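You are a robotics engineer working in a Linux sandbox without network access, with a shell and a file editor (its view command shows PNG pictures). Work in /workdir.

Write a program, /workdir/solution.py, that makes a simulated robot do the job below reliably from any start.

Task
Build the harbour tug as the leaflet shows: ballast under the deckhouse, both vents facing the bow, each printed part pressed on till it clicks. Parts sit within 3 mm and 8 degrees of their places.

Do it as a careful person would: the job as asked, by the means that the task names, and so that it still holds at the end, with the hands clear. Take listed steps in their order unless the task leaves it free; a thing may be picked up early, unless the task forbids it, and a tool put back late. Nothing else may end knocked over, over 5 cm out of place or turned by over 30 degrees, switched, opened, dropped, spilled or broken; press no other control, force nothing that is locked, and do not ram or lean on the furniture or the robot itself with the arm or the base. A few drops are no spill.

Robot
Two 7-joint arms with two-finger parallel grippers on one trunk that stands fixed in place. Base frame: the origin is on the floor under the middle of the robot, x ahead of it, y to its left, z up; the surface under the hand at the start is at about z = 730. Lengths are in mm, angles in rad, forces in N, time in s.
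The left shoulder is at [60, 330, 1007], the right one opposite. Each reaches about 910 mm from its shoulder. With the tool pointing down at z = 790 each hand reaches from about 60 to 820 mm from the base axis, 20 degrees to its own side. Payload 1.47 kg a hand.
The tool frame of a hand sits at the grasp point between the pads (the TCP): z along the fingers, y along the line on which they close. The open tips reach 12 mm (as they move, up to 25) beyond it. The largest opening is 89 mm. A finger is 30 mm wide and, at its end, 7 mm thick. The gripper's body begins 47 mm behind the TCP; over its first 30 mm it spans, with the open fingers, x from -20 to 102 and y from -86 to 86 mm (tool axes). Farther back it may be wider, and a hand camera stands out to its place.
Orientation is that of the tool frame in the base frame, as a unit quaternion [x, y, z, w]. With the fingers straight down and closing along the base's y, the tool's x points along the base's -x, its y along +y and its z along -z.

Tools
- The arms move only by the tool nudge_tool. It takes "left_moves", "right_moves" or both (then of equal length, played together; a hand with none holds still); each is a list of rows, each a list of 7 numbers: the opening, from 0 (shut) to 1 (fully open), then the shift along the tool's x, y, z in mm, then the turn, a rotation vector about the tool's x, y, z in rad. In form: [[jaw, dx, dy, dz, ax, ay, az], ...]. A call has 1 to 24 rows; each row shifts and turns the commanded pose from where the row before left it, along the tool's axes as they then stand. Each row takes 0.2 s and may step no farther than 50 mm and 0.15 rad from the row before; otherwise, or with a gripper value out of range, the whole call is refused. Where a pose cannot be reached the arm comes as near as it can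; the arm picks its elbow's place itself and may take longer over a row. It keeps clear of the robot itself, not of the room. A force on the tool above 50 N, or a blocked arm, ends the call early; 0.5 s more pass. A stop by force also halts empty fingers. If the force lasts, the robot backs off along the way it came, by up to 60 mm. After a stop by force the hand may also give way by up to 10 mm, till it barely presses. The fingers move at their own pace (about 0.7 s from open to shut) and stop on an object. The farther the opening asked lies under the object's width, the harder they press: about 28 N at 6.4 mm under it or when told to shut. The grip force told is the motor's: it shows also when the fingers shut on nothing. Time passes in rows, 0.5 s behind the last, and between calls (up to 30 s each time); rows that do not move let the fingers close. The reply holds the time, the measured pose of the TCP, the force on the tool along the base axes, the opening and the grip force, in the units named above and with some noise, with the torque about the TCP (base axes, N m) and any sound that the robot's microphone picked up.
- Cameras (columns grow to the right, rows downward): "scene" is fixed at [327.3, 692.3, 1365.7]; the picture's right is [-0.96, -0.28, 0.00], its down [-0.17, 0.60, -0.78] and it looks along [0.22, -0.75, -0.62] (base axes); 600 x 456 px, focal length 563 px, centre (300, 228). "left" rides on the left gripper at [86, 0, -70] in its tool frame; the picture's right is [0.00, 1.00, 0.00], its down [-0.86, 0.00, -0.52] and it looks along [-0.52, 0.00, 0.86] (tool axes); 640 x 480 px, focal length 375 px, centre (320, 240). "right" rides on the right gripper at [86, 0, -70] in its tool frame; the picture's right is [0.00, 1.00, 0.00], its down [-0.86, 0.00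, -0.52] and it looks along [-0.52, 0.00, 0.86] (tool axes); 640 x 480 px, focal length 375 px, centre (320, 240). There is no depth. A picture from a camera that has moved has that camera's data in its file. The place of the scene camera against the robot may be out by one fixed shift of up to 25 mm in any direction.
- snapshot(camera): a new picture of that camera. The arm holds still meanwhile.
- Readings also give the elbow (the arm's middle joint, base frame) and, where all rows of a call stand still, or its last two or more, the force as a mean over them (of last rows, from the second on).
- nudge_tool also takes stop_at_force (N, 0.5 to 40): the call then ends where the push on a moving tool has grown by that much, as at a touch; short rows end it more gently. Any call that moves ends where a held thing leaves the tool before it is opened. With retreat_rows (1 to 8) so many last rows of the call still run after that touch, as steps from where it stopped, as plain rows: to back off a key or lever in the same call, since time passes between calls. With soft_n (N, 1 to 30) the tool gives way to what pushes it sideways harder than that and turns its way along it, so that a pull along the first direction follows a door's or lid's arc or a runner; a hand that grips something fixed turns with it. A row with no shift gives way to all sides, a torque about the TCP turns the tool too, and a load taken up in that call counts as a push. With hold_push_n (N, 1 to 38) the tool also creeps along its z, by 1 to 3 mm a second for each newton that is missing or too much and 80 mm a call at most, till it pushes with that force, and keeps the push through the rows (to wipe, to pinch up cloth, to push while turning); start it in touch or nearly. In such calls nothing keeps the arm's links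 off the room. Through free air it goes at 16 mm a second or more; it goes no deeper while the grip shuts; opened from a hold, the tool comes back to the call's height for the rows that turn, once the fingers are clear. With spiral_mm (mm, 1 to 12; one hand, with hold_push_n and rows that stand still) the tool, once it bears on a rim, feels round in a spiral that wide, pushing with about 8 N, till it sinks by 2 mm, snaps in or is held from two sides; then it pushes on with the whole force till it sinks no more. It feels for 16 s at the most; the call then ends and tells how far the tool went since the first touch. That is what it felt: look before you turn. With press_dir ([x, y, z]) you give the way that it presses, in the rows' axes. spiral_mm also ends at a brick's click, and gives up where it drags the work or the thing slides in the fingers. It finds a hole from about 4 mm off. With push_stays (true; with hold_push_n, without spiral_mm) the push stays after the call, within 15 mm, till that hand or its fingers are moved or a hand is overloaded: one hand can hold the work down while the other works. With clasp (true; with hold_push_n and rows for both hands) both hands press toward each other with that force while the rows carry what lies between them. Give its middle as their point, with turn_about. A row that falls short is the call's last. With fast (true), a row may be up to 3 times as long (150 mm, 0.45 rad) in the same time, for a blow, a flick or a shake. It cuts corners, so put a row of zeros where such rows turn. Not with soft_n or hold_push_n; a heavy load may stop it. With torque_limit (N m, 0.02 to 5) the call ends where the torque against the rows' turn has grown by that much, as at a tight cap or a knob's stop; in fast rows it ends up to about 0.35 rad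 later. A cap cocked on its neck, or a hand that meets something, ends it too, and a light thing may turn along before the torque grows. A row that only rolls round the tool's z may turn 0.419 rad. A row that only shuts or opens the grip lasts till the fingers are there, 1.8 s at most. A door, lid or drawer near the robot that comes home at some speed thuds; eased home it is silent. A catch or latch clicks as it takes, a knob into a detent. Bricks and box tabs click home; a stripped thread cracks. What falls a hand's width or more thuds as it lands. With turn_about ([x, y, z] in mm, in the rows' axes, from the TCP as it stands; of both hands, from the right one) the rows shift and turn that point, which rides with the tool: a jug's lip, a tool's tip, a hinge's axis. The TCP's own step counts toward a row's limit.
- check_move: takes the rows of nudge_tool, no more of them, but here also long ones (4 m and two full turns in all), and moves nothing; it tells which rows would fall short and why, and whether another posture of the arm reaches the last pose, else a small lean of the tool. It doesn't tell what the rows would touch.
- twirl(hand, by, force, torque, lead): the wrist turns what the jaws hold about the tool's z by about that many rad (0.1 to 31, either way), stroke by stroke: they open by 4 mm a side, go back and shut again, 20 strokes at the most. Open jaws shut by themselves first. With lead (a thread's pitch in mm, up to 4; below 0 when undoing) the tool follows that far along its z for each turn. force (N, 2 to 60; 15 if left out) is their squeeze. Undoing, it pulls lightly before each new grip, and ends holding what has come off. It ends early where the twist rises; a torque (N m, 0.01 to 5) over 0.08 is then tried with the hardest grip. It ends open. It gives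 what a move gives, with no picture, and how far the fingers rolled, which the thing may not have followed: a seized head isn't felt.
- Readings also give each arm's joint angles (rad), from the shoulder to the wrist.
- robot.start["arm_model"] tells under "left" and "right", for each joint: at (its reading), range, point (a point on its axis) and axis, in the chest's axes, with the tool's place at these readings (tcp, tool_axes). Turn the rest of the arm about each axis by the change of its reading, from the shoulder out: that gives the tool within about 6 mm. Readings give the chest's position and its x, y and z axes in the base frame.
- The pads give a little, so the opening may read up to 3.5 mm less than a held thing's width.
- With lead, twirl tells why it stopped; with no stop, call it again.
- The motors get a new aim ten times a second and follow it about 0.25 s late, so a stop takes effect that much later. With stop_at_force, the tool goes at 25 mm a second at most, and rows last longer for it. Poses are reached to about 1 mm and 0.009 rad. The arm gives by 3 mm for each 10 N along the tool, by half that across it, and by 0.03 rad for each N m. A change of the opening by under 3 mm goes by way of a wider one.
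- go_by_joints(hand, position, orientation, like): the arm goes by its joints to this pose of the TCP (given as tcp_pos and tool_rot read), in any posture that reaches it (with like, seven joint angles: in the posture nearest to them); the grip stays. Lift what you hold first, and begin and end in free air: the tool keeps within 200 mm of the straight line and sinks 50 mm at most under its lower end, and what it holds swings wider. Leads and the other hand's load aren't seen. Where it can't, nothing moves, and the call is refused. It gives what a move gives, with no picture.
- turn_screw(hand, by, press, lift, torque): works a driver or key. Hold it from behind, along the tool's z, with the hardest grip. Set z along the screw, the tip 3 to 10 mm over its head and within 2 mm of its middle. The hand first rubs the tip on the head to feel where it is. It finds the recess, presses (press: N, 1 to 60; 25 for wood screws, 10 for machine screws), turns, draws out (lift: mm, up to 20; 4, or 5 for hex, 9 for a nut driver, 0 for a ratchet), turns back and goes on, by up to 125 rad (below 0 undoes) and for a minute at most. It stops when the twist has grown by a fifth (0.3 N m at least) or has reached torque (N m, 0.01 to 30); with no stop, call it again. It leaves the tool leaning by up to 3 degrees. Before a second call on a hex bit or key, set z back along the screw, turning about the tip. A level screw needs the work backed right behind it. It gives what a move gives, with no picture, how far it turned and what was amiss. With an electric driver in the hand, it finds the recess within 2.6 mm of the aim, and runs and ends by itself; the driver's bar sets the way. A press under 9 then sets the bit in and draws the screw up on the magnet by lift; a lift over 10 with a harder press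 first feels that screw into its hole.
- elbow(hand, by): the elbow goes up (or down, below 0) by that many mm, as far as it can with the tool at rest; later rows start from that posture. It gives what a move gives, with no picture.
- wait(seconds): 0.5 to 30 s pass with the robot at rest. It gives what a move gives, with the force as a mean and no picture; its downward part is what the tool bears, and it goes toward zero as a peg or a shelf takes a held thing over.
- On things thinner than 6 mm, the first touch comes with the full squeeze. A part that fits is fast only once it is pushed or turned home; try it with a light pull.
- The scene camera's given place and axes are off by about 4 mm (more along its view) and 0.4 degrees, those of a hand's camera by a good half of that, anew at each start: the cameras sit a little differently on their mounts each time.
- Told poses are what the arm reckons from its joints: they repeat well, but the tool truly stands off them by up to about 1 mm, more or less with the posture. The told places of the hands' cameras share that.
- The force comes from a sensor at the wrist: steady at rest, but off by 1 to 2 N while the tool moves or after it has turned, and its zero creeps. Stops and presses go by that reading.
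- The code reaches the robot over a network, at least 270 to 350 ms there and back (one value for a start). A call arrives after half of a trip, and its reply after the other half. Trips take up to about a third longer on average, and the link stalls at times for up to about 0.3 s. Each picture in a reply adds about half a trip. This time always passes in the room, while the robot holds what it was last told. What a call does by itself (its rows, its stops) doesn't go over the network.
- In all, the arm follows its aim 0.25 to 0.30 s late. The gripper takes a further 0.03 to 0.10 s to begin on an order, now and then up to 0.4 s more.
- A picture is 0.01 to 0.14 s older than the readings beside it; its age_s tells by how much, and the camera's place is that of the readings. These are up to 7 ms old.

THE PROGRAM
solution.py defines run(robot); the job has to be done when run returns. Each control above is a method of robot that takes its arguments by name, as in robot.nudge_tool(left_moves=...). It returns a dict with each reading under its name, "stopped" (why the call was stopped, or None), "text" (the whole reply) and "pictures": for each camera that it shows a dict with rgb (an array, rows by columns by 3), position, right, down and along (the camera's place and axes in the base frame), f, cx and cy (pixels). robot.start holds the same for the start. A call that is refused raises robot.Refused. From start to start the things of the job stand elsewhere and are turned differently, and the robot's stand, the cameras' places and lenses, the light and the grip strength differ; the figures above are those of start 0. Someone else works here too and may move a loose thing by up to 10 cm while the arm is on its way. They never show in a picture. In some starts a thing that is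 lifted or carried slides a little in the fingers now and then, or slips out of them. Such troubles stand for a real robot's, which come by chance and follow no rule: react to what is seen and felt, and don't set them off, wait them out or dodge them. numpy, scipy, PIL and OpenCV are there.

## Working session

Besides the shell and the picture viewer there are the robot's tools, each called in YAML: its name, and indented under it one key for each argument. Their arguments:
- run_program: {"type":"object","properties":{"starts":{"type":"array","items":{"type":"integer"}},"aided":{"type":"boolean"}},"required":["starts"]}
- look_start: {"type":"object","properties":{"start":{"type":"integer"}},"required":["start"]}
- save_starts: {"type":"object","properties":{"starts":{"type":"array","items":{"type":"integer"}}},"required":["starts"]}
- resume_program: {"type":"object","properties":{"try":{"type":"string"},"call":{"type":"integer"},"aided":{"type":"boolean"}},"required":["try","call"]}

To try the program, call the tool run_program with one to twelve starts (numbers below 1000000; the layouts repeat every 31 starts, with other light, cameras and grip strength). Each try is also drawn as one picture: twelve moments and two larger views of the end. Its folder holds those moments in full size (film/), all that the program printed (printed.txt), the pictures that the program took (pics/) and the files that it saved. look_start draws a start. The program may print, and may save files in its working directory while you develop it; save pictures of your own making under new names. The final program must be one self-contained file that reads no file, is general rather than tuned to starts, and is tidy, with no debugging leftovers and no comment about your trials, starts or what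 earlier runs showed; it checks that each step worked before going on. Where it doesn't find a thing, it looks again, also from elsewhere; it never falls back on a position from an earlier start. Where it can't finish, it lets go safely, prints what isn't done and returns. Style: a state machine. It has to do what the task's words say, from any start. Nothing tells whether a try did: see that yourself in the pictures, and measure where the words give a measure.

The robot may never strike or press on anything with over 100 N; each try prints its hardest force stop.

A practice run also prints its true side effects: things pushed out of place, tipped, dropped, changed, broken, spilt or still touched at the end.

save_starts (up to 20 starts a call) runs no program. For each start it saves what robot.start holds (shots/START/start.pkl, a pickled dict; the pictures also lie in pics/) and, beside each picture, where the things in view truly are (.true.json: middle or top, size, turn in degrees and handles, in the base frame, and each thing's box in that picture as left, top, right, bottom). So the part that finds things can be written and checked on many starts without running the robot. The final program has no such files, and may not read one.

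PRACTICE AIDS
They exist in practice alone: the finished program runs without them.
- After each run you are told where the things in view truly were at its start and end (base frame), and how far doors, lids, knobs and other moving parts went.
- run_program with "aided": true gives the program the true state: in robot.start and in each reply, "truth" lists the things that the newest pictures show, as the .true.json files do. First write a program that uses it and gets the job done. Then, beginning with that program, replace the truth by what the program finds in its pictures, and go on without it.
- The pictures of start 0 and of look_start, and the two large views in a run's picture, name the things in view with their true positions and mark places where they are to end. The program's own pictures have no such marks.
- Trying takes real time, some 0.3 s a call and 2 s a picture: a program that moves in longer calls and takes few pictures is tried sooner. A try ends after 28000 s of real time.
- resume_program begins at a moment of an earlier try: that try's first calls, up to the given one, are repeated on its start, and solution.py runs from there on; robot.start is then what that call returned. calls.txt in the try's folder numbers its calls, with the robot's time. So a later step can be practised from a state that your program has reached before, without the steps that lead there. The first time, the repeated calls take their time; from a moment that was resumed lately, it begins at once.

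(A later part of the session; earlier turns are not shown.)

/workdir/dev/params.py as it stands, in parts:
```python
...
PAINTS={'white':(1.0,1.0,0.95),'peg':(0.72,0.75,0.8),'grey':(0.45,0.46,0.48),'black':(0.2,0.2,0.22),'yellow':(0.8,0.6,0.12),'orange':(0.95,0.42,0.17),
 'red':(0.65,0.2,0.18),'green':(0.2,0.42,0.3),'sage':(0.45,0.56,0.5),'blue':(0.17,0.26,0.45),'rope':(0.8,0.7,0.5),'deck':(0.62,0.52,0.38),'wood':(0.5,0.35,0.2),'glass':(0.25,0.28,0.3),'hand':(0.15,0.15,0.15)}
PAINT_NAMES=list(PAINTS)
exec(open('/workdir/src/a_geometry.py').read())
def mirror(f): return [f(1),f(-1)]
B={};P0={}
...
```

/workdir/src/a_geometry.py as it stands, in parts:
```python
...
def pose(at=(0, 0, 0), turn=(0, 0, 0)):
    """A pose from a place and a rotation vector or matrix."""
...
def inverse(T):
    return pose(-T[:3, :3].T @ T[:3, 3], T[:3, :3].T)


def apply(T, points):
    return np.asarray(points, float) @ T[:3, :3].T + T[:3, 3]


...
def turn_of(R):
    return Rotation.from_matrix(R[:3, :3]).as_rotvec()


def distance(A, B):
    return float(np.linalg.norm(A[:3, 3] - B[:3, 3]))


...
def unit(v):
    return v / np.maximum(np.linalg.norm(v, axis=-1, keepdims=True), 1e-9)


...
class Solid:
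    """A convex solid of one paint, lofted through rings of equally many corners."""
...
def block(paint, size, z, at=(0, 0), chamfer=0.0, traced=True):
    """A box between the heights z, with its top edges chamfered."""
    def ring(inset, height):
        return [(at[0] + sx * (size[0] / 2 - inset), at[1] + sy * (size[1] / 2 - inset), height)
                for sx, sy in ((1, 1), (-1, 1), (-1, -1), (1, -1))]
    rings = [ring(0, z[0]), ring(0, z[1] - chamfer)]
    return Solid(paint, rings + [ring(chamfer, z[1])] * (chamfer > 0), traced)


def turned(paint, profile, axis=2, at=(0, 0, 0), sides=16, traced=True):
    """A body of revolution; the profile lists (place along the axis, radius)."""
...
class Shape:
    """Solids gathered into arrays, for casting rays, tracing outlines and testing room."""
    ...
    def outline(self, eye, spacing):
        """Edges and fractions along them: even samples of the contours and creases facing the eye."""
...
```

```bash
cd /workdir; cat > src/c_edges.py <<'E'
# ----------------------------------------------------------------------------
# Pictures, and fitting a shape's outline to the edges in them
# ----------------------------------------------------------------------------

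PAINT_RGB = np.array(list(PAINTS.values()) + [(0.75, 0.75, 0.75)])   # last: unknown ground
PAINT_LIGHT = PAINT_RGB.mean(1)
PAINT_TINT = PAINT_RGB - PAINT_LIGHT[:, None]


def colour_cast(images):
    """The camera's tint, taken from the near-grey pixels that fill most of its pictures."""
    pixels = np.vstack([rgb[2::4, 2::4].reshape(-1, 3) for rgb in images]).astype(float)
    light = pixels.mean(1)
    usable = (light > 60) & (pixels.max(1) < 245)
    tints = pixels[usable] / light[usable, None]
    cast = np.ones(3)
    for width in (0.25, 0.12, 0.06, 0.04):
        cast = np.median(tints[np.linalg.norm(tints - cast, axis=1) < width], axis=0)
    return cast


class Picture:
    """A white-balanced picture with its camera's pose (x right, y down, z along the view)."""

    def __init__(self, shot, cast, mount_error=np.eye(4)):
        axes = np.array([shot["right"], shot["down"], shot["along"]], float).T
        self.told = pose(shot["position"], Rotation.from_matrix(axes).as_matrix())
        self.camera = self.told @ mount_error
        self.focal = shot["f"]
        self.centre = np.array([shot["cx"], shot["cy"]]) - 0.5
        image = shot["rgb"].astype(np.float32) / np.float32(cast)
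        self.image = cv2.GaussianBlur(image / np.percentile(image.mean(2), 90), (0, 0), 0.6).astype(np.float32)
        self.hand = []          # the (shape, pose) of the fingers and of what they hold

    @property
    def eye(self):
        return self.camera[:3, 3]

    def project(self, points):
        local = (points - self.eye) @ self.camera[:3, :3]
        return self.centre + self.focal * local[..., :2] / np.maximum(local[..., 2:], 1.0)

    def rays(self, pixels):
        flat = (pixels - self.centre) / self.focal
        return unit(np.concatenate([flat, np.ones_like(flat[..., :1])], -1)) @ self.camera[:3, :3].T

    def inside(self, pixels, margin=2):
        size = np.array(self.image.shape[1::-1])
        return np.all((pixels > margin) & (pixels < size - 1 - margin), axis=-1)

    def sample(self, pixels):
        return cv2.remap(self.image, pixels.astype(np.float32), None, cv2.INTER_LINEAR,
                         borderMode=cv2.BORDER_REPLICATE)

    def cast(self, things, pixels):
        """Range, paint and index of the (shape, pose) that each pixel should show."""
        rays = self.rays(pixels)
        reach = np.full(len(rays), np.inf)
        paint, owner = np.full(len(rays), -1), np.full(len(rays), -1)
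        for index, (shape, T) in enumerate(things):
            its_reach, its_paint = shape.cast(apply(inverse(T), self.eye), rays @ T[:3, :3])
            nearer = its_reach < reach
            reach[nearer], paint[nearer], owner[nearer] = its_reach[nearer], its_paint[nearer], index
        return reach, paint, owner


class Trace:
    """Visible points on a shape's outline in one picture, with the contrast expected at each."""

    def __init__(self, picture, shape, T, others=()):
        self.picture = picture
        eye = apply(inverse(T), picture.eye)
        scale = np.linalg.norm(eye - shape.middle) / picture.focal
        edges, along = shape.outline(eye, max(3 * scale, shape.radius / 60))
        start, end = shape.corners[edges[:, 0]], shape.corners[edges[:, 1]]
        points, tangents = start + (end - start) * along[:, None], unit(end - start)
        pixels, across = self.locate(apply(T, points), tangents @ T[:3, :3].T)
        keep = picture.inside(pixels, 4)
        things = [(shape, T), *others]
        far = np.linalg.norm(points - eye, axis=1)
        keep[keep] = picture.cast(things, pixels[keep])[0] > far[keep] - 0.3
        pixels, across, far = pixels[keep], across[keep], far[keep]
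        sides = [picture.cast(things, pixels + side * across)[1] for side in (-0.9, 0.9)]
        clear = np.ones(len(far), bool)
        for side in (-3, 3):
            clear &= picture.cast(others, pixels + side * across)[0] > far - 1.5
        keep[keep] = clear
        self.edges, self.along = edges[keep], along[keep]
        self.points, self.tangents = points[keep], tangents[keep]
        self.expect(sides[0][clear], sides[1][clear])

    def expect(self, before, after):
        """Look for a change of tint where there is one, since shadows have none; else of lightness."""
        tint = PAINT_TINT[after] - PAINT_TINT[before]
        ratio = np.log(PAINT_LIGHT[after] / PAINT_LIGHT[before])
        tinted = np.linalg.norm(tint, axis=1) > 0.11
        grey = np.where(ratio < 0, -1.0, 1.0)[:, None] * np.full(3, 0.3)
        self.contrast = np.where(tinted[:, None], unit(tint), grey)
        self.signed = tinted | (np.abs(ratio) > 0.45)
        self.trust = np.where(self.signed, 1.0, np.where(before == after, 0.25, 0.5))

    def locate(self, points, tangents):
        pixels = self.picture.project(points)
        along = unit(self.picture.project(points + 0.1 * tangents) - pixels)
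        return pixels, along[:, ::-1] * (1, -1)

    def measure(self, T, search):
        """Per point: its place, pixels per mm of its motion, its miss in pixels, and a weight."""
        picture = self.picture
        points = apply(T, self.points)
        if not len(points):
            return points, points, np.zeros(0), np.zeros(0)
        pixels, across = self.locate(points, self.tangents @ T[:3, :3].T)
        steps = np.arange(-search - 1.5, search + 1.6, 0.5)
        strips = pixels[:, None] + steps[None, :, None] * across[:, None]
        beside = across[:, None, ::-1] * (1, -1)
        colours = sum(picture.sample(strips + k * beside) for k in (-1, 0, 1)) / 3
        profile = np.einsum("nsc,nc->ns", colours, self.contrast)
        slope = profile[:, 2:] - profile[:, :-2]
        slope = np.where(self.signed[:, None], slope, np.abs(slope))
        left, mid, right, steps = slope[:, :-2], slope[:, 1:-1], slope[:, 2:], steps[2:-2]
        peaks = np.where((mid >= left) & (mid > right) & (mid > 0), mid, 0)
        best = np.argmax(np.sqrt(peaks) * np.exp(-(steps / search) ** 2), axis=1)
        left, mid, right, strength = (a[np.arange(len(best)), best] for a in (left, mid, right, peaks))
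        miss = steps[best] + 0.25 * (left - right) / np.minimum(left - 2 * mid + right, -1e-6) * (strength > 0)
        weight = self.trust * strength ** 2 / (strength ** 2 + 0.015 ** 2)
        local = (points - picture.eye) @ picture.camera[:3, :3]
        gain = np.c_[across, -np.sum(across * local[:, :2], 1) / local[:, 2]] * picture.focal / local[:, 2:]
        return points, gain @ picture.camera[:3, :3].T, miss, weight


E
cat > dev/bundle.py <<'E'
from params import *
import params,pickle,glob,json
exec(open('/workdir/src/c_edges.py').read())
MOUNT=pose((86,0,-70),np.array([[0,1,0],[-0.857,0,-0.515],[-0.515,0,0.857]]).T); MOUNT[:3,:3]=Rotation.from_matrix(MOUNT[:3,:3]).as_matrix()
def fingers_rough(gap):
    tip=np.sqrt(55**2-(gap/2-8.94)**2)-30.04
    s=[]
    for m in(1,-1):
        s+=[block('hand',(32,8),(tip-45,tip+1),(0,m*(gap/2+3)),traced=False),block('hand',(32,40),(tip-80,tip-36),(0,m*(gap/2+20)),traced=False),block('hand',(22,14),(tip-45,tip-9),(0,m*(gap/2+7)),traced=False)]
    return Shape(s)
def load(f,casts={}):
    d=pickle.load(open(f,'rb')); run=f.split('/')[-2]; h='left' if '_l' in f.split('/')[-1] else 'right'
    if (run,h) not in casts:
        casts[run,h]=colour_cast([pickle.load(open(g,'rb'))['pic']['rgb'] for g in glob.glob(f'runs/{run}/*_{h[0]}*.pkl') if 'hull' not in g])
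    p=Picture(d['pic'],casts[run,h]); p.key=(run,h); p.truth=d['truth']; p.file=f; p.rgb=d['pic']['rgb']
    p.tool=p.told@inverse(MOUNT); p.hand=[(fingers_rough(d['read'][h+'_finger_gap']),p.tool)]
    return p
def draw(p,tr,T,half=None,size=420,meas=None):
    pts=apply(T,tr.points); px,ac=tr.locate(pts,tr.tangents@T[:3,:3].T)
    lo,hi=px.min(0),px.max(0); c=(lo+hi)/2; half=half or max(hi-lo)/2+8; s=size/2/half
    M=np.array([[s,0,size/2-s*c[0]],[0,s,size/2-s*c[1]]])
    im=cv2.warpAffine(np.clip(p.image,0,1.1)**.7*235,M,(size,size),flags=cv2.INTER_CUBIC).clip(0,255).astype(np.uint8)[:,:,::-1].copy()
    _,_,miss,w=tr.measure(T,2)
    for q,m,ww in zip(px@M[:,:2].T+M[:,2],miss,w):
        cv2.circle(im,tuple((q*8).astype(int)),8,(0,255,0) if abs(m)<.6 and ww>.08 else ((0,0,255) if ww>.08 else (255,255,0)),-1,cv2.LINE_AA,3)
    return im[::-1,::-1]
def bundle(objs,P,E,sched,fix=(),verbose=True):
    """objs: list of dict(name,T,pics). P: shape params. E: mount errors by key"""
    pics=[p for o in objs for p in o['pics']]
    for search,freeshape in sched:
        idx={};n=0;prior=[];x0=[]
        def add(k,sig,cur=None):
            nonlocal n
            idx[k]=slice(n,n+len(sig)); n+=len(sig); prior.extend(sig); x0.extend(cur if cur is not None else [0]*len(sig))
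        for k in E: add(k,[2,2,2,.004,.004,.004],np.r_[E[k][:3,3],turn_of(E[k])])
        for i,o in enumerate(objs): add(i,[5,5,.7,1e-4,1e-4,.1 if o['name'] not in('funnel','mast') else 1e-5],[0,0,o['T'][2,3]-730,0,0,0])
        for p in pics:
            if not hasattr(p,'own'): p.own=np.eye(4)
            add(id(p),[.15,.15,.15,.0004,.0004,.0004],np.r_[p.own[:3,3],turn_of(p.own)])
        names=sorted({o['name'] for o in objs})
        for nm in names: add(nm,[(1.5 if freeshape and (nm,k) not in fix else 1e-3) for k in P[nm]])
        H=np.diag(1/np.array(prior)**2); g=-H@np.array(x0); stat={}
        for i,o in enumerate(objs):
            nm=o['name']; sh=Shape(B[nm](P[nm])); T=o['T']
            dC=[(np.vstack([s.corners for s in B[nm]({**P[nm],k:P[nm][k]+.01})])-sh.corners)/.01 for k in P[nm]]
            o['tr']=[]
            for p in o['pics']:
                p.camera=p.told@E[p.key]@p.own
                tr=Trace(p,sh,T,p.hand); o['tr'].append(tr)
                X,j,r,w=tr.measure(T,search)
                if len(r)<5: continue
                w=w/(1+(r/(0.3*search))**2)**2
                Rc=p.camera[:3,:3]; Jc=-np.c_[j@Rc,np.cross(X-p.eye,j)@Rc]
                jl=j@T[:3,:3]
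                Js=np.array([np.sum(jl*(d[tr.edges[:,0]]*(1-tr.along[:,None])+d[tr.edges[:,1]]*tr.along[:,None]),1) for d in dC]).T
                J=np.c_[Jc,Jc,j,np.cross(X-T[:3,3],j),Js]
                ii=np.r_[idx[p.key],idx[id(p)],idx[i],idx[nm]]
                W=w/0.7**2
                H[np.ix_(ii,ii)]+=J.T@(J*W[:,None]); g[ii]+=J.T@(W*r)
                stat.setdefault(nm,[]).append((np.sum(w*r*r),w.sum(),tr.trust.sum()))
        d=np.linalg.solve(H,g)
        for k in E: E[k]=E[k]@pose(d[idx[k]][:3],d[idx[k]][3:])
        for p in pics: p.own=p.own@pose(d[idx[id(p)]][:3],d[idx[id(p)]][3:])
        for i,o in enumerate(objs): v=d[idx[i]]; o['T']=pose(o['T'][:3,3]+v[:3],pose(turn=v[3:])[:3,:3]@o['T'][:3,:3])
        for nm in names:
            for k,v in zip(P[nm],d[idx[nm]]): P[nm][k]+=v
    if verbose:
        for nm,s in stat.items():
            s=np.sum(s,0); print(nm,'rms %.2f fit %.2f'%(np.sqrt(s[0]/s[1]),s[1]/s[2]),' '.join(f'{k}={v:.1f}' for k,v in P[nm].items()))
        for k in E: print(k,E[k][:3,3].round(2),turn_of(E[k]).round(4))
def objects(runs):
    objs=[]
    for run in runs:
        for nm in B:
            fs=sorted(glob.glob(f'runs/{run}*/{nm}_[lr]*.pkl'))
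            if not fs: continue
            pics=[]
            for f in fs:
                p=load(f)
                if all(distance(p.told,q.told)>5 for q in pics): pics.append(p)
            t=min([t for t in pics[0].truth if t['name'].split()[-1]==nm],key=lambda t:np.linalg.norm(np.array(t['centre'])-pics[0].tool[:3,3]))
            objs.append(dict(name=nm,T=pose([*t['centre'][:2],730],[0,0,np.radians(t['yaw'])]),pics=pics,true=t))
    return objs
if __name__=='__main__':
    objs=objects(['005','006']); P={k:dict(v) for k,v in P0.items()}; E={p.key:np.eye(4) for o in objs for p in o['pics']}
    bundle(objs,P,E,[(8,0),(8,0),(6,0),(5,0),(4,0),(4,1),(4,1),(3,1),(3,1),(3,1),(2,1),(2,1),(2,1),(1.5,1),(1.5,1),(1.5,1)])
    for o in objs: print(o['name'],len(o['pics']),(o['T'][:3,3]-[*o['true']['centre'][:2],730]).round(2),np.degrees(turn_of(o['T'])[2]).round(1),o['true']['yaw'])
    pickle.dump((P,E),open('dev/fit.pkl','wb'))
    ims=[draw(o['pics'][k],o['tr'][k],o['T']) for o in objs for k in ((1,) if o['name'] not in('vent','hull','winch','mast') else (0,-1))]
    while len(ims)%4: ims.append(ims[0]*0)
    cv2.imwrite('dev/m.png',np.vstack([np.hstack(ims[i:i+4]) for i in range(0,len(ims),4)]))
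E
time python3 dev/bundle.py
```

```text
Traceback (most recent call last):
  File "/workdir/dev/bundle.py", line 86, in <module>
    bundle(objs,P,E,[(8,0),(8,0),(6,0),(5,0),(4,0),(4,1),(4,1),(3,1),(3,1),(3,1),(2,1),(2,1),(2,1),(1.5,1),(1.5,1),(1.5,1)])
    ~~~~~~^^^^^^^^^^^^^^^^^^^^^^^^^^^^^^^^^^^^^^^^^^^^^^^^^^^^^^^^^^^^^^^^^^^^^^^^^^^^^^^^^^^^^^^^^^^^^^^^^^^^^^^^^^^^^^^^^^
  File "/workdir/dev/bundle.py", line 44, in bundle
    nm=o['name']; sh=Shape(B[nm](P[nm])); T=o['T']
                           ~~~~~^^^^^^^
  File "/workdir/dev/params.py", line 16, in hull
    for k in 'rbwa': s.append(block('peg',(p[k+'w'],p[k+'l']),(d,p['pt']),(p[k+'x'],0),p['c']))
                              ~~~~~^^^^^^^^^^^^^^^^^^^^^^^^^^^^^^^^^^^^^^^^^^^^^^^^^^^^^^^^^^^
  File "<string>", line 88, in block
TypeError: can't multiply sequence by non-int of type 'numpy.bool'

real	0m4.991s
user	0m4.581s
sys	0m0.894s
```

View /workdir/dev/m.png

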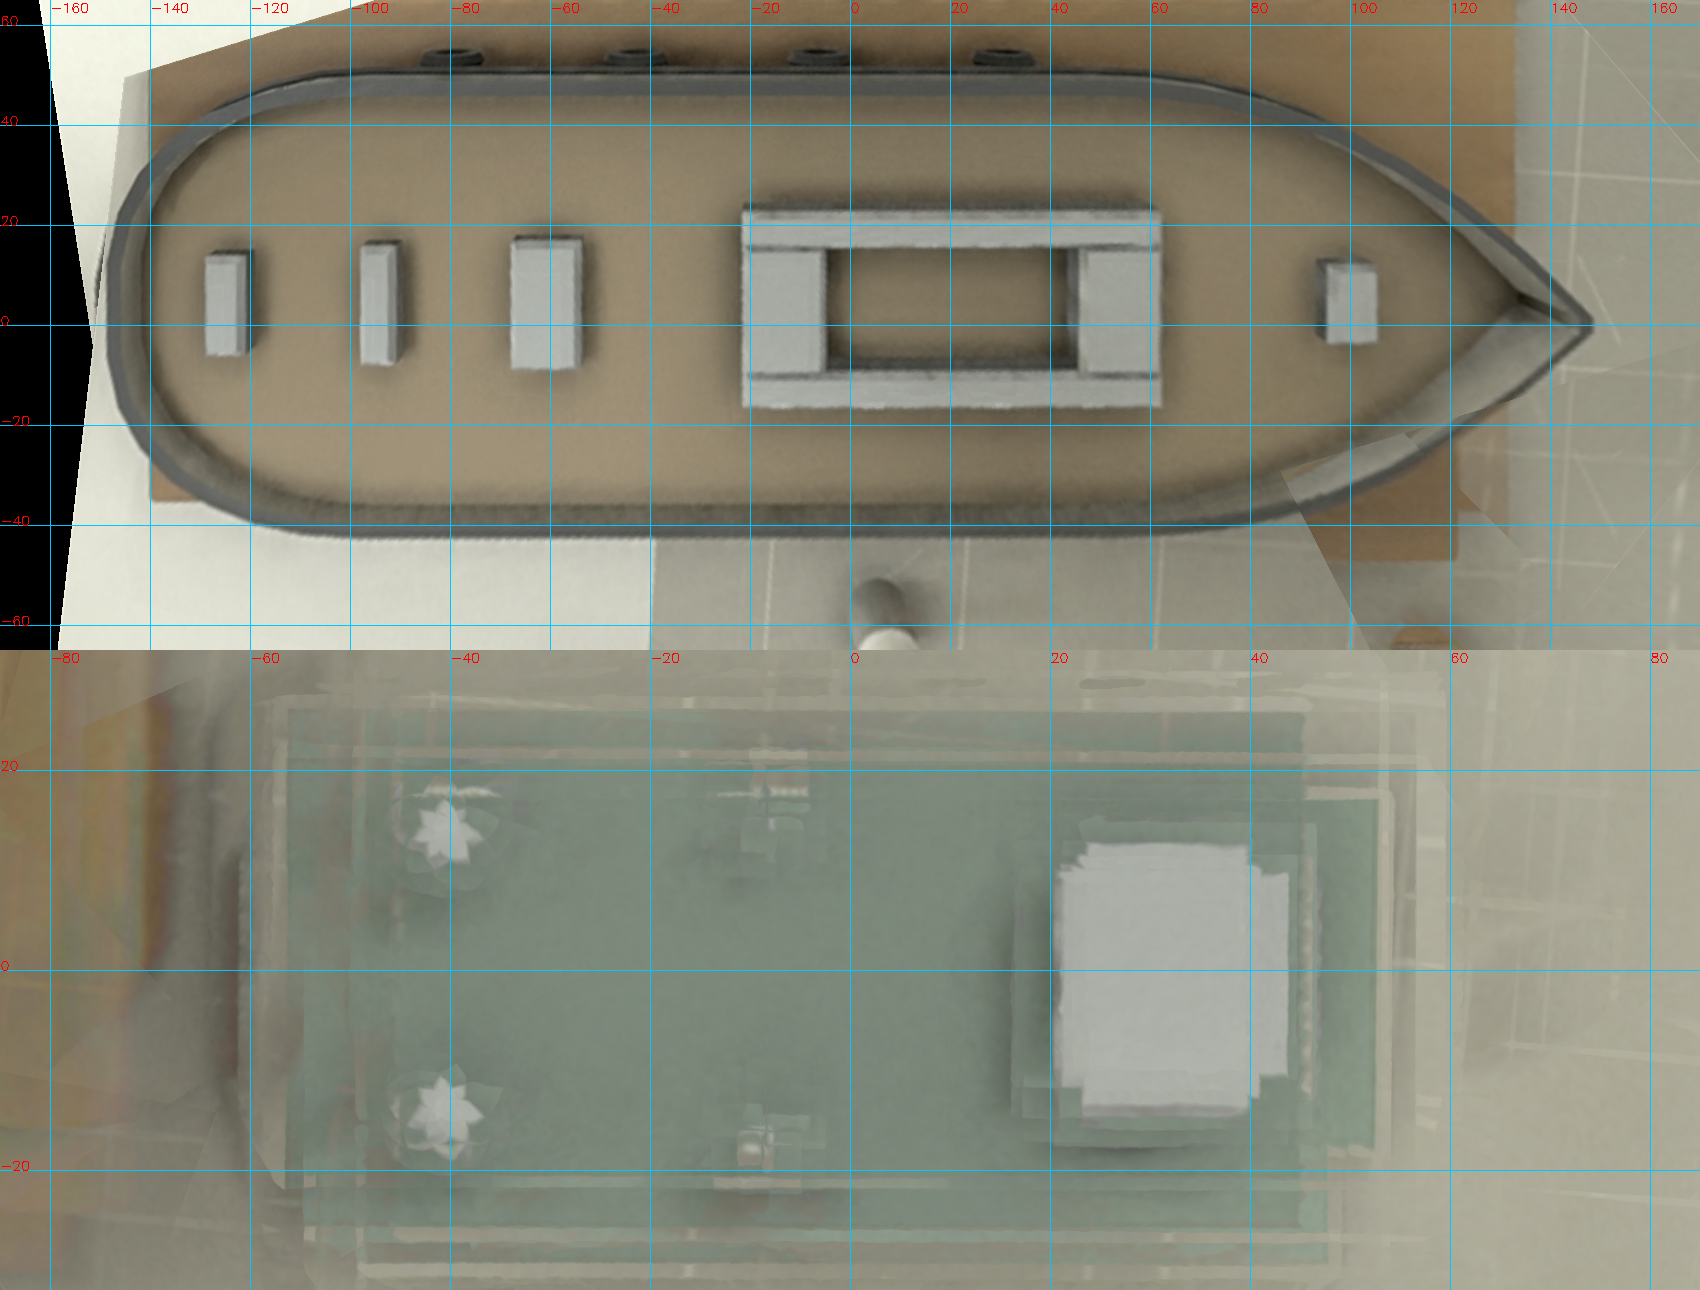

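```bash
cd /workdir; python3 - <<'E'
s=open('src/a_geometry.py').read()
s=s.replace("""    return Solid(paint, rings + [ring(chamfer, z[1])] * (chamfer > 0), traced)""","""    if chamfer:
        rings.append(ring(chamfer, z[1]))
    return Solid(paint, rings, traced)""")
open('src/a_geometry.py','w').write(s)
E
time python3 dev/bundle.py
```

```text
hull rms 0.18 fit 0.53 deck=40.4 pt=44.2 ft=46.1 c=-0.0 rx=-126.4 rw=8.3 rl=20.1 bx=-95.4 bw=7.2 bl=24.2 wx=-61.4 ww=14.2 wl=26.2 ax=102.4 aw=10.1 al=16.0 fx=20.5 fl=84.1 fw=39.4 il=50.9 iw=25.0 sl=323.1 sw=119.3 sh=15.2 sx=0.4
deckhouse rms 0.14 fit 0.73 l=110.2 w=52.1 h=25.6 pt=32.3 c=-0.0 fx=-41.1 fy=14.0 fr=4.0 vx=-8.8 vy=15.9 vw=5.3 wx=32.1 ww=24.2 wl=28.2 ins=1.1 wt=30.4
winch rms 0.24 fit 0.26 w=23.7 l=36.6 h=8.1 z=17.7 R=10.0 yo=15.6 yi=12.6 r=7.0
windlass rms 0.25 fit 0.32 w=18.4 l=25.7 h=8.6 z=14.8 R=7.1 yo=10.2 yi=7.1 r=4.0
raft rms 0.17 fit 0.62 w=15.3 l=29.5 h=9.2 z=15.5 R=7.9 y0=16.5 y1=19.0 r1=4.8 by=9.0 bw=2.4
funnel rms 0.19 fit 0.61 r=8.4 R=8.7 z0=22.9 z1=26.9 z2=31.0 h=39.1
vent rms 0.22 fit 0.52 w=12.5 h=11.6 r=4.5 z=21.6 x0=-4.0 r0=5.2 x1=6.5 r1=6.5 rm=5.1 x2=1.0 r2=5.7
wheelhouse rms 0.23 fit 0.38 w=35.5 l=40.0 h=24.9 pw=23.2 pl=27.7 pt=30.8 c=0.9 z0=10.8 z1=20.0 ww=8.0 wx=11.0 wl=9.0 wy=12.1
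mast rms 0.17 fit 0.63 R=7.5 h=15.9 h2=17.5 r=1.8 t=54.1 z=29.1 dz=9.0 lr=3.9 lh=5.6 lt=2.6
block rms 0.19 fit 0.60 l=49.9 w=23.9 h=16.7 c=0.7
bollard rms 0.18 fit 0.56 w=14.0 l=34.2 h=9.0 y=10.2 r=4.2 R=5.2 zc=23.7 t=25.7 bz=17.2 bw=4.6 bl=32.3
roof rms 0.17 fit 0.62 w=41.3 l=45.2 h=8.3 r=3.0 pt=17.0 c=1.2 px=-0.0
('005_start22', 'left') [-0.76  0.85  0.71] [-0.0014 -0.002   0.0025]
('005_start22', 'right') [-1.06  2.08  1.51] [ 0.0021 -0.0003  0.0007]
('006_start0', 'left') [-1.23 -1.23 -0.04] [-0.0003 -0.0001  0.0005]
('006_start0', 'right') [-2.43 -0.39  0.05] [-0.0023 -0.0007  0.0004]
hull 11 [-0.95  0.65  1.17] 3.8 4.0
deckhouse 7 [ 0.13 -0.08 -0.21] 94.6 95.0
winch 7 [0.33 0.56 0.26] 46.6 47.0
windlass 7 [-0.83  0.43  0.86] 176.8 177.0
raft 7 [ 0.59 -1.13 -0.66] -49.8 -50.0
funnel 7 [-0.44  0.12 -0.76] 46.0 46.0
vent 7 [ 0.3  -0.17 -0.38] 164.3 164.0
wheelhouse 7 [-0.74  0.42  0.11] -93.7 -94.0
mast 7 [-1.19  0.73 -0.7 ] -111.0 -111.0
block 7 [0.21 0.44 0.29] 75.1 75.0
bollard 4 [ 0.16 -0.31  0.08] -114.1 -114.0
roof 7 [-0.15 -0.47  0.03] -92.4 -92.0
real	0m16.876s
user	0m23.220s
sys	0m0.670s
```

View /workdir/dev/m.png

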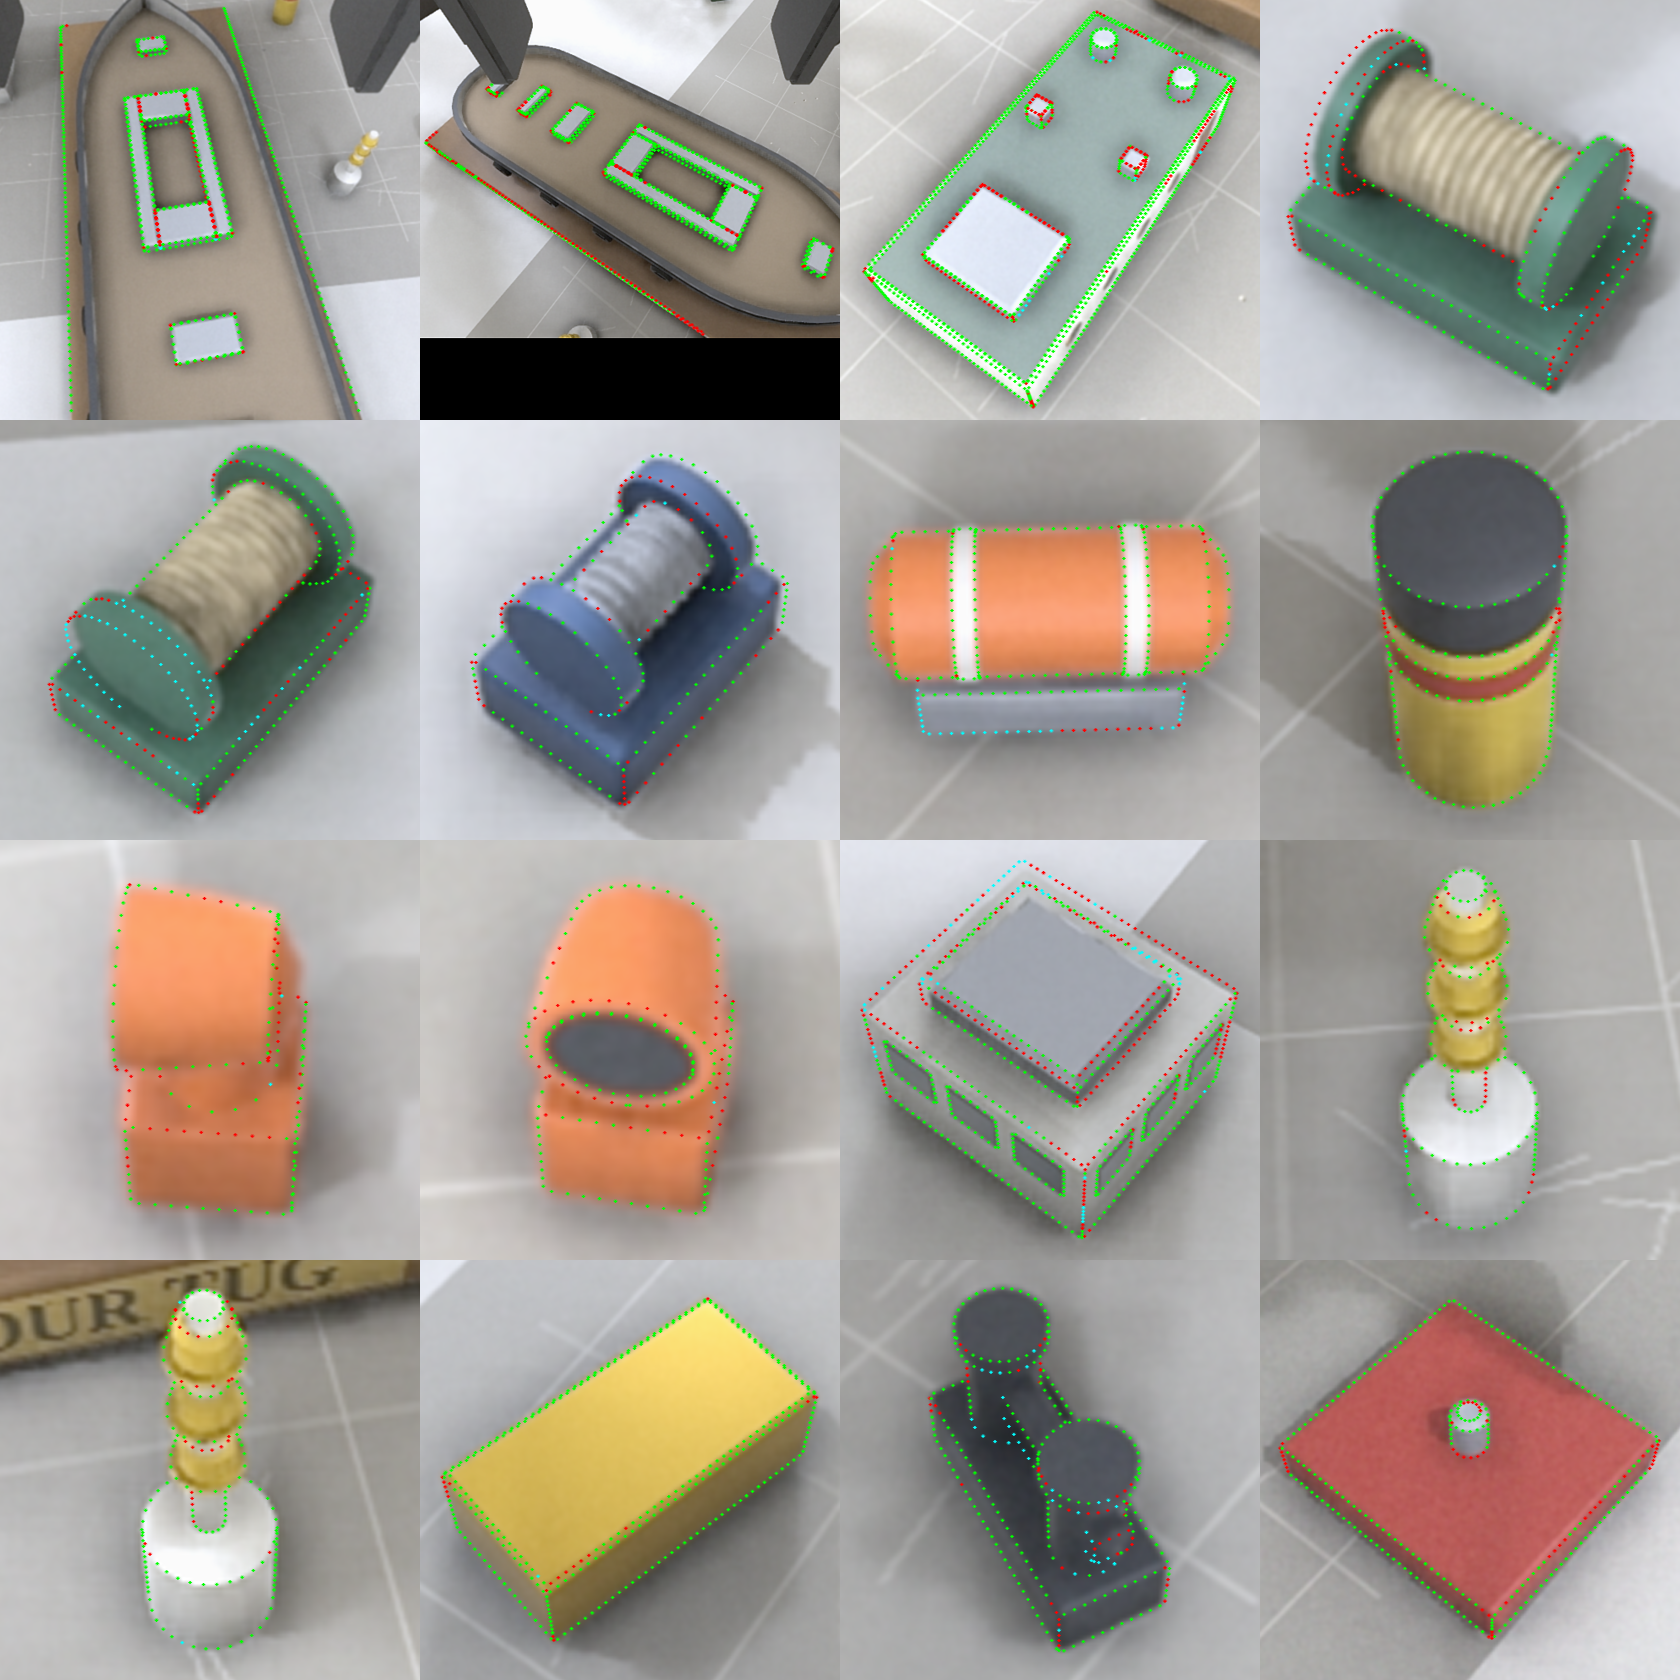

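```bash
cd /workdir; python3 - <<'E'
import cv2,numpy as np
def g(f,box,s):
    im=cv2.imread(f)[box[1]:box[3],box[0]:box[2]]
    im=(255*np.clip(im/140.,0,1)**.7).astype(np.uint8)
    return cv2.resize(im,None,fx=s,fy=s,interpolation=cv2.INTER_CUBIC)
a=g('runs/005_start22/wheelhouse_r2.png',(0,280,220,480),4); b=g('runs/006_start0/own3.png',(220,260,420,480),3.636)
cv2.imwrite('dev/m.png',np.hstack([a,b[:800]]))
E
```

```text
(no output)
```

View /workdir/dev/m.png

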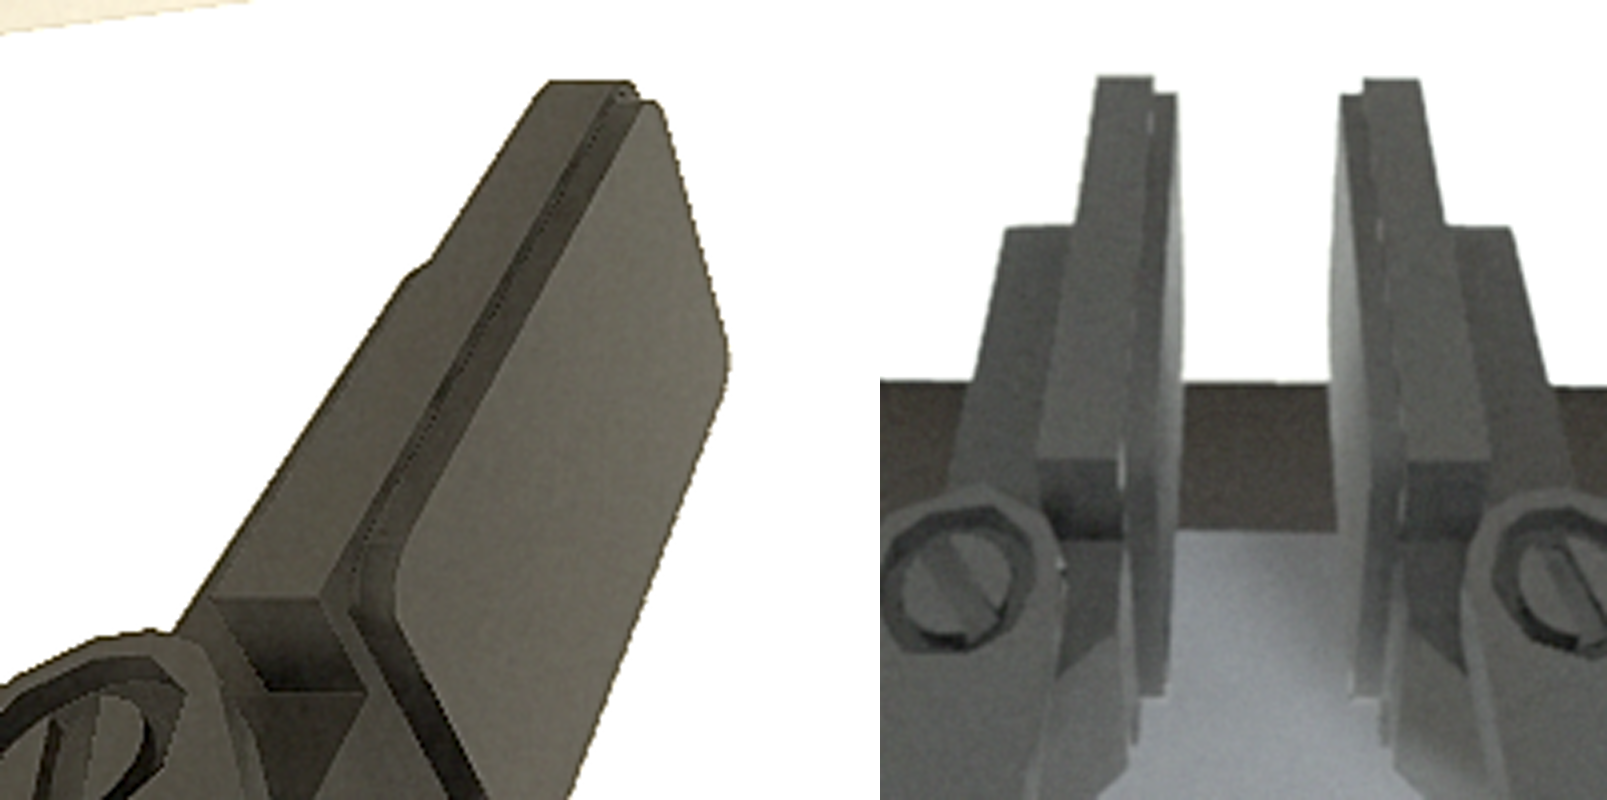

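```bash
cd /workdir; python3 - <<'E'
s=open('src/c_edges.py').read()
old=s[s.index("        grey = np.where(ratio < 0"):s.index("    def locate")]
new='''        stark = np.abs(ratio) > 0.45
        grey = np.where(ratio < 0, -0.3, 0.3) * (stark | ~tinted)
        self.contrast = unit(tint) * tinted[:, None] + grey[:, None]
        self.signed = tinted | stark
        self.trust = np.where(self.signed, 1.0, np.where(before == after, 0.15, 0.4))

'''
s=s.replace(old,new)
open('src/c_edges.py','w').write(s)
E
cat > dev/fingerfit.py <<'E'
from bundle import *
F0=dict(p0=0.,p1=2.,p2=6.,p3=12.,pw=15.,qw=16.,bw=9.,pz=1.,qz=0.,bz=11.,pl=38.,ql=36.,r=2.,br=3.,hy=10.5,hz=46.,hr=6.,hw=16.)
def prism(y0,y1,hw,z0,z1,r):
    ring=[(hw,z0),(hw,z1-r),(hw-.3*r,z1-.3*r),(hw-r,z1),(r-hw,z1),(.3*r-hw,z1-.3*r),(-hw,z1-r),(-hw,z0)]
    return Solid('hand',[[(x,y,z) for x,z in ring] for y in (y0,y1)])
def fingers(gap,p):
    tip=np.sqrt(55**2-(gap/2-8.94)**2)-30.04; s=[]; g=gap/2
    for m in (1,-1):
        s+=[prism(m*(g+p['p0']),m*(g+p['p1']),p['pw'],tip-p['pl'],tip-p['pz'],p['r']),prism(m*(g+p['p1']),m*(g+p['p2']),p['qw'],tip-p['ql'],tip-p['qz'],p['r']),
            prism(m*(g+p['p1']),m*(g+p['p3']),p['bw'],tip-46,tip-p['bz'],p['br']),turned('hand',[(-p['hw'],p['hr']),(p['hw'],p['hr'])],0,(0,m*(g+p['hy']),tip-p['hz'])),
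            block('hand',(30,30),(tip-80,tip-47),(0,m*(g+19)),traced=False)]
    return s
if __name__=='__main__':
    pics=[]
    for s in range(31):
        st=pickle.load(open(f'shots/{s}/start.pkl','rb'))
        for h in ('left','right'):
            p=Picture(st['pictures'][h],colour_cast([st['pictures'][h]['rgb']])); p.gap=st[h+'_finger_gap']; p.key=(s,h); pics.append(p)
    m=np.mean([inverse(pose(pickle.load(open(f'shots/{p.key[0]}/start.pkl','rb'))[p.key[1]+'_tcp_pos'],Rotation.from_quat(pickle.load(open(f'shots/{p.key[0]}/start.pkl','rb'))[p.key[1]+'_tool_rot']).as_matrix()))@p.told for p in pics],0); print(m.round(4))
    for f,h in [(f'runs/006_start0/own{k}.pkl','left') for k in (0,2,3)]+[('runs/005_start22/block_l0.pkl','left'),('runs/005_start22/mast_r0.pkl','right'),('runs/006_start0/roof_r1.pkl','right')]:
        d=pickle.load(open(f,'rb')); p=Picture(d['pic'],colour_cast([d['pic']['rgb']])); p.gap=d['read'][h+'_finger_gap']; p.key=(f.split('/')[1],h); pics.append(p)
    E={p.key:np.eye(4) for p in pics}; P=dict(F0); ks=list(P)
    for search,free in [(14,0),(14,0),(10,0),(10,1),(8,1),(6,1),(4,1),(4,1),(3,1),(2,1),(2,1),(1.5,1),(1.5,1),(1.5,1)]:
        idx={k:np.arange(6)+6*i for i,k in enumerate(E)}; n=6*len(E); si=np.arange(len(ks))+n
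        sig=np.r_[[1.5,1.5,1.5,.0025,.0025,.0025]*len(E),[1. if free else 1e-3]*len(ks)]
        H=np.diag(1/sig**2); g=-H@np.r_[np.concatenate([np.r_[E[k][:3,3],turn_of(E[k])] for k in E]),np.zeros(len(ks))]; st=[]
        cache={}
        for p in pics:
            if p.gap not in cache:
                sh=Shape(fingers(p.gap,P)); cache[p.gap]=sh,[(np.vstack([s.corners for s in fingers(p.gap,{**P,k:P[k]+.01})])-sh.corners)/.01 for k in ks]
            sh,dC=cache[p.gap]
            p.camera=MOUNT@E[p.key]; tr=Trace(p,sh,np.eye(4)); tr.trust=tr.trust*tr.signed; p.tr=tr
            X,j,r,w=tr.measure(np.eye(4),search); w=w/(1+(r/(0.3*search))**2)**2
            Rc=p.camera[:3,:3]; J=np.c_[-j@Rc,-np.cross(X-p.eye,j)@Rc,np.array([np.sum(j*(d[tr.edges[:,0]]*(1-tr.along[:,None])+d[tr.edges[:,1]]*tr.along[:,None]),1) for d in dC]).T]
            ii=np.r_[idx[p.key],si]; W=w/.7**2; H[np.ix_(ii,ii)]+=J.T@(J*W[:,None]); g[ii]+=J.T@(W*r); st.append((np.sqrt(np.sum(w*r*r)/w.sum()),w.sum()/tr.trust.sum()))
        d=np.linalg.solve(H,g)
        for k in E: E[k]=E[k]@pose(d[idx[k]][:3],d[idx[k]][3:])
        for k,v in zip(ks,d[si]): P[k]+=v
    print(' '.join(f'{k}={v:.2f}' for k,v in P.items())); print(np.mean(st,0),np.min(st,0))
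    V=np.array([np.r_[E[k][:3,3],turn_of(E[k])] for k in E]); print(V.mean(0).round(4),V.std(0).round(4))
    for k in E:
        if k[0] in (0,22) or isinstance(k[0],str): print(k,E[k][:3,3].round(2),turn_of(E[k]).round(4))
    pickle.dump((P,E),open('dev/fingers.pkl','wb'))
    cv2.imwrite('dev/m.png',np.hstack([draw(pics[-3],pics[-3].tr,np.eye(4),size=1200)[330:870],draw(pics[-4],pics[-4].tr,np.eye(4),size=540)]))
E
time python3 dev/fingerfit.py
```

```text
[[ 0.00000e+00 -8.55700e-01 -5.17400e-01  8.56903e+01]
 [ 1.00000e+00 -0.00000e+00  1.00000e-04  4.20000e-03]
 [-1.00000e-04 -5.17400e-01  8.55700e-01 -7.05187e+01]
 [ 0.00000e+00  0.00000e+00  0.00000e+00  1.00000e+00]]
p0=0.11 p1=1.43 p2=6.86 p3=13.81 pw=14.52 qw=16.25 bw=8.20 pz=0.12 qz=0.12 bz=8.71 pl=35.85 ql=34.85 r=2.30 br=3.06 hy=8.60 hz=48.22 hr=7.78 hw=16.18
[0.15013059 0.64535997] [0.10033298 0.14253149]
[-1.965e-01  1.819e-01  1.072e-01  1.000e-04 -1.000e-04  1.000e-04] [1.0724e+00 1.1358e+00 2.2445e+00 8.0000e-04 1.0000e-03 2.0000e-03]
(0, 'left') [-1.14 -0.84  2.8 ] [-0.0015 -0.0009 -0.0025]
(0, 'right') [-2.41  0.72 -1.21] [-0.0004 -0.0018 -0.0001]
(22, 'left') [-1.02  1.77  0.17] [-0.0017 -0.0005  0.0013]
(22, 'right') [ 0.75 -0.03 -2.84] [-0.0005 -0.0002 -0.0013]
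('006_start0', 'left') [-1.29 -0.93  2.74] [-0.0025  0.0001 -0.0027]
('005_start22', 'left') [-1.01  1.76  0.18] [-0.0014 -0.0008  0.0011]
('005_start22', 'right') [ 0.73 -0.02 -2.87] [-0.0004 -0.0002 -0.0015]
('006_start0', 'right') [-2.41  0.74 -1.28] [-0.0001 -0.0015  0.    ]
real	0m13.202s
user	0m12.767s
sys	0m0.610s
```

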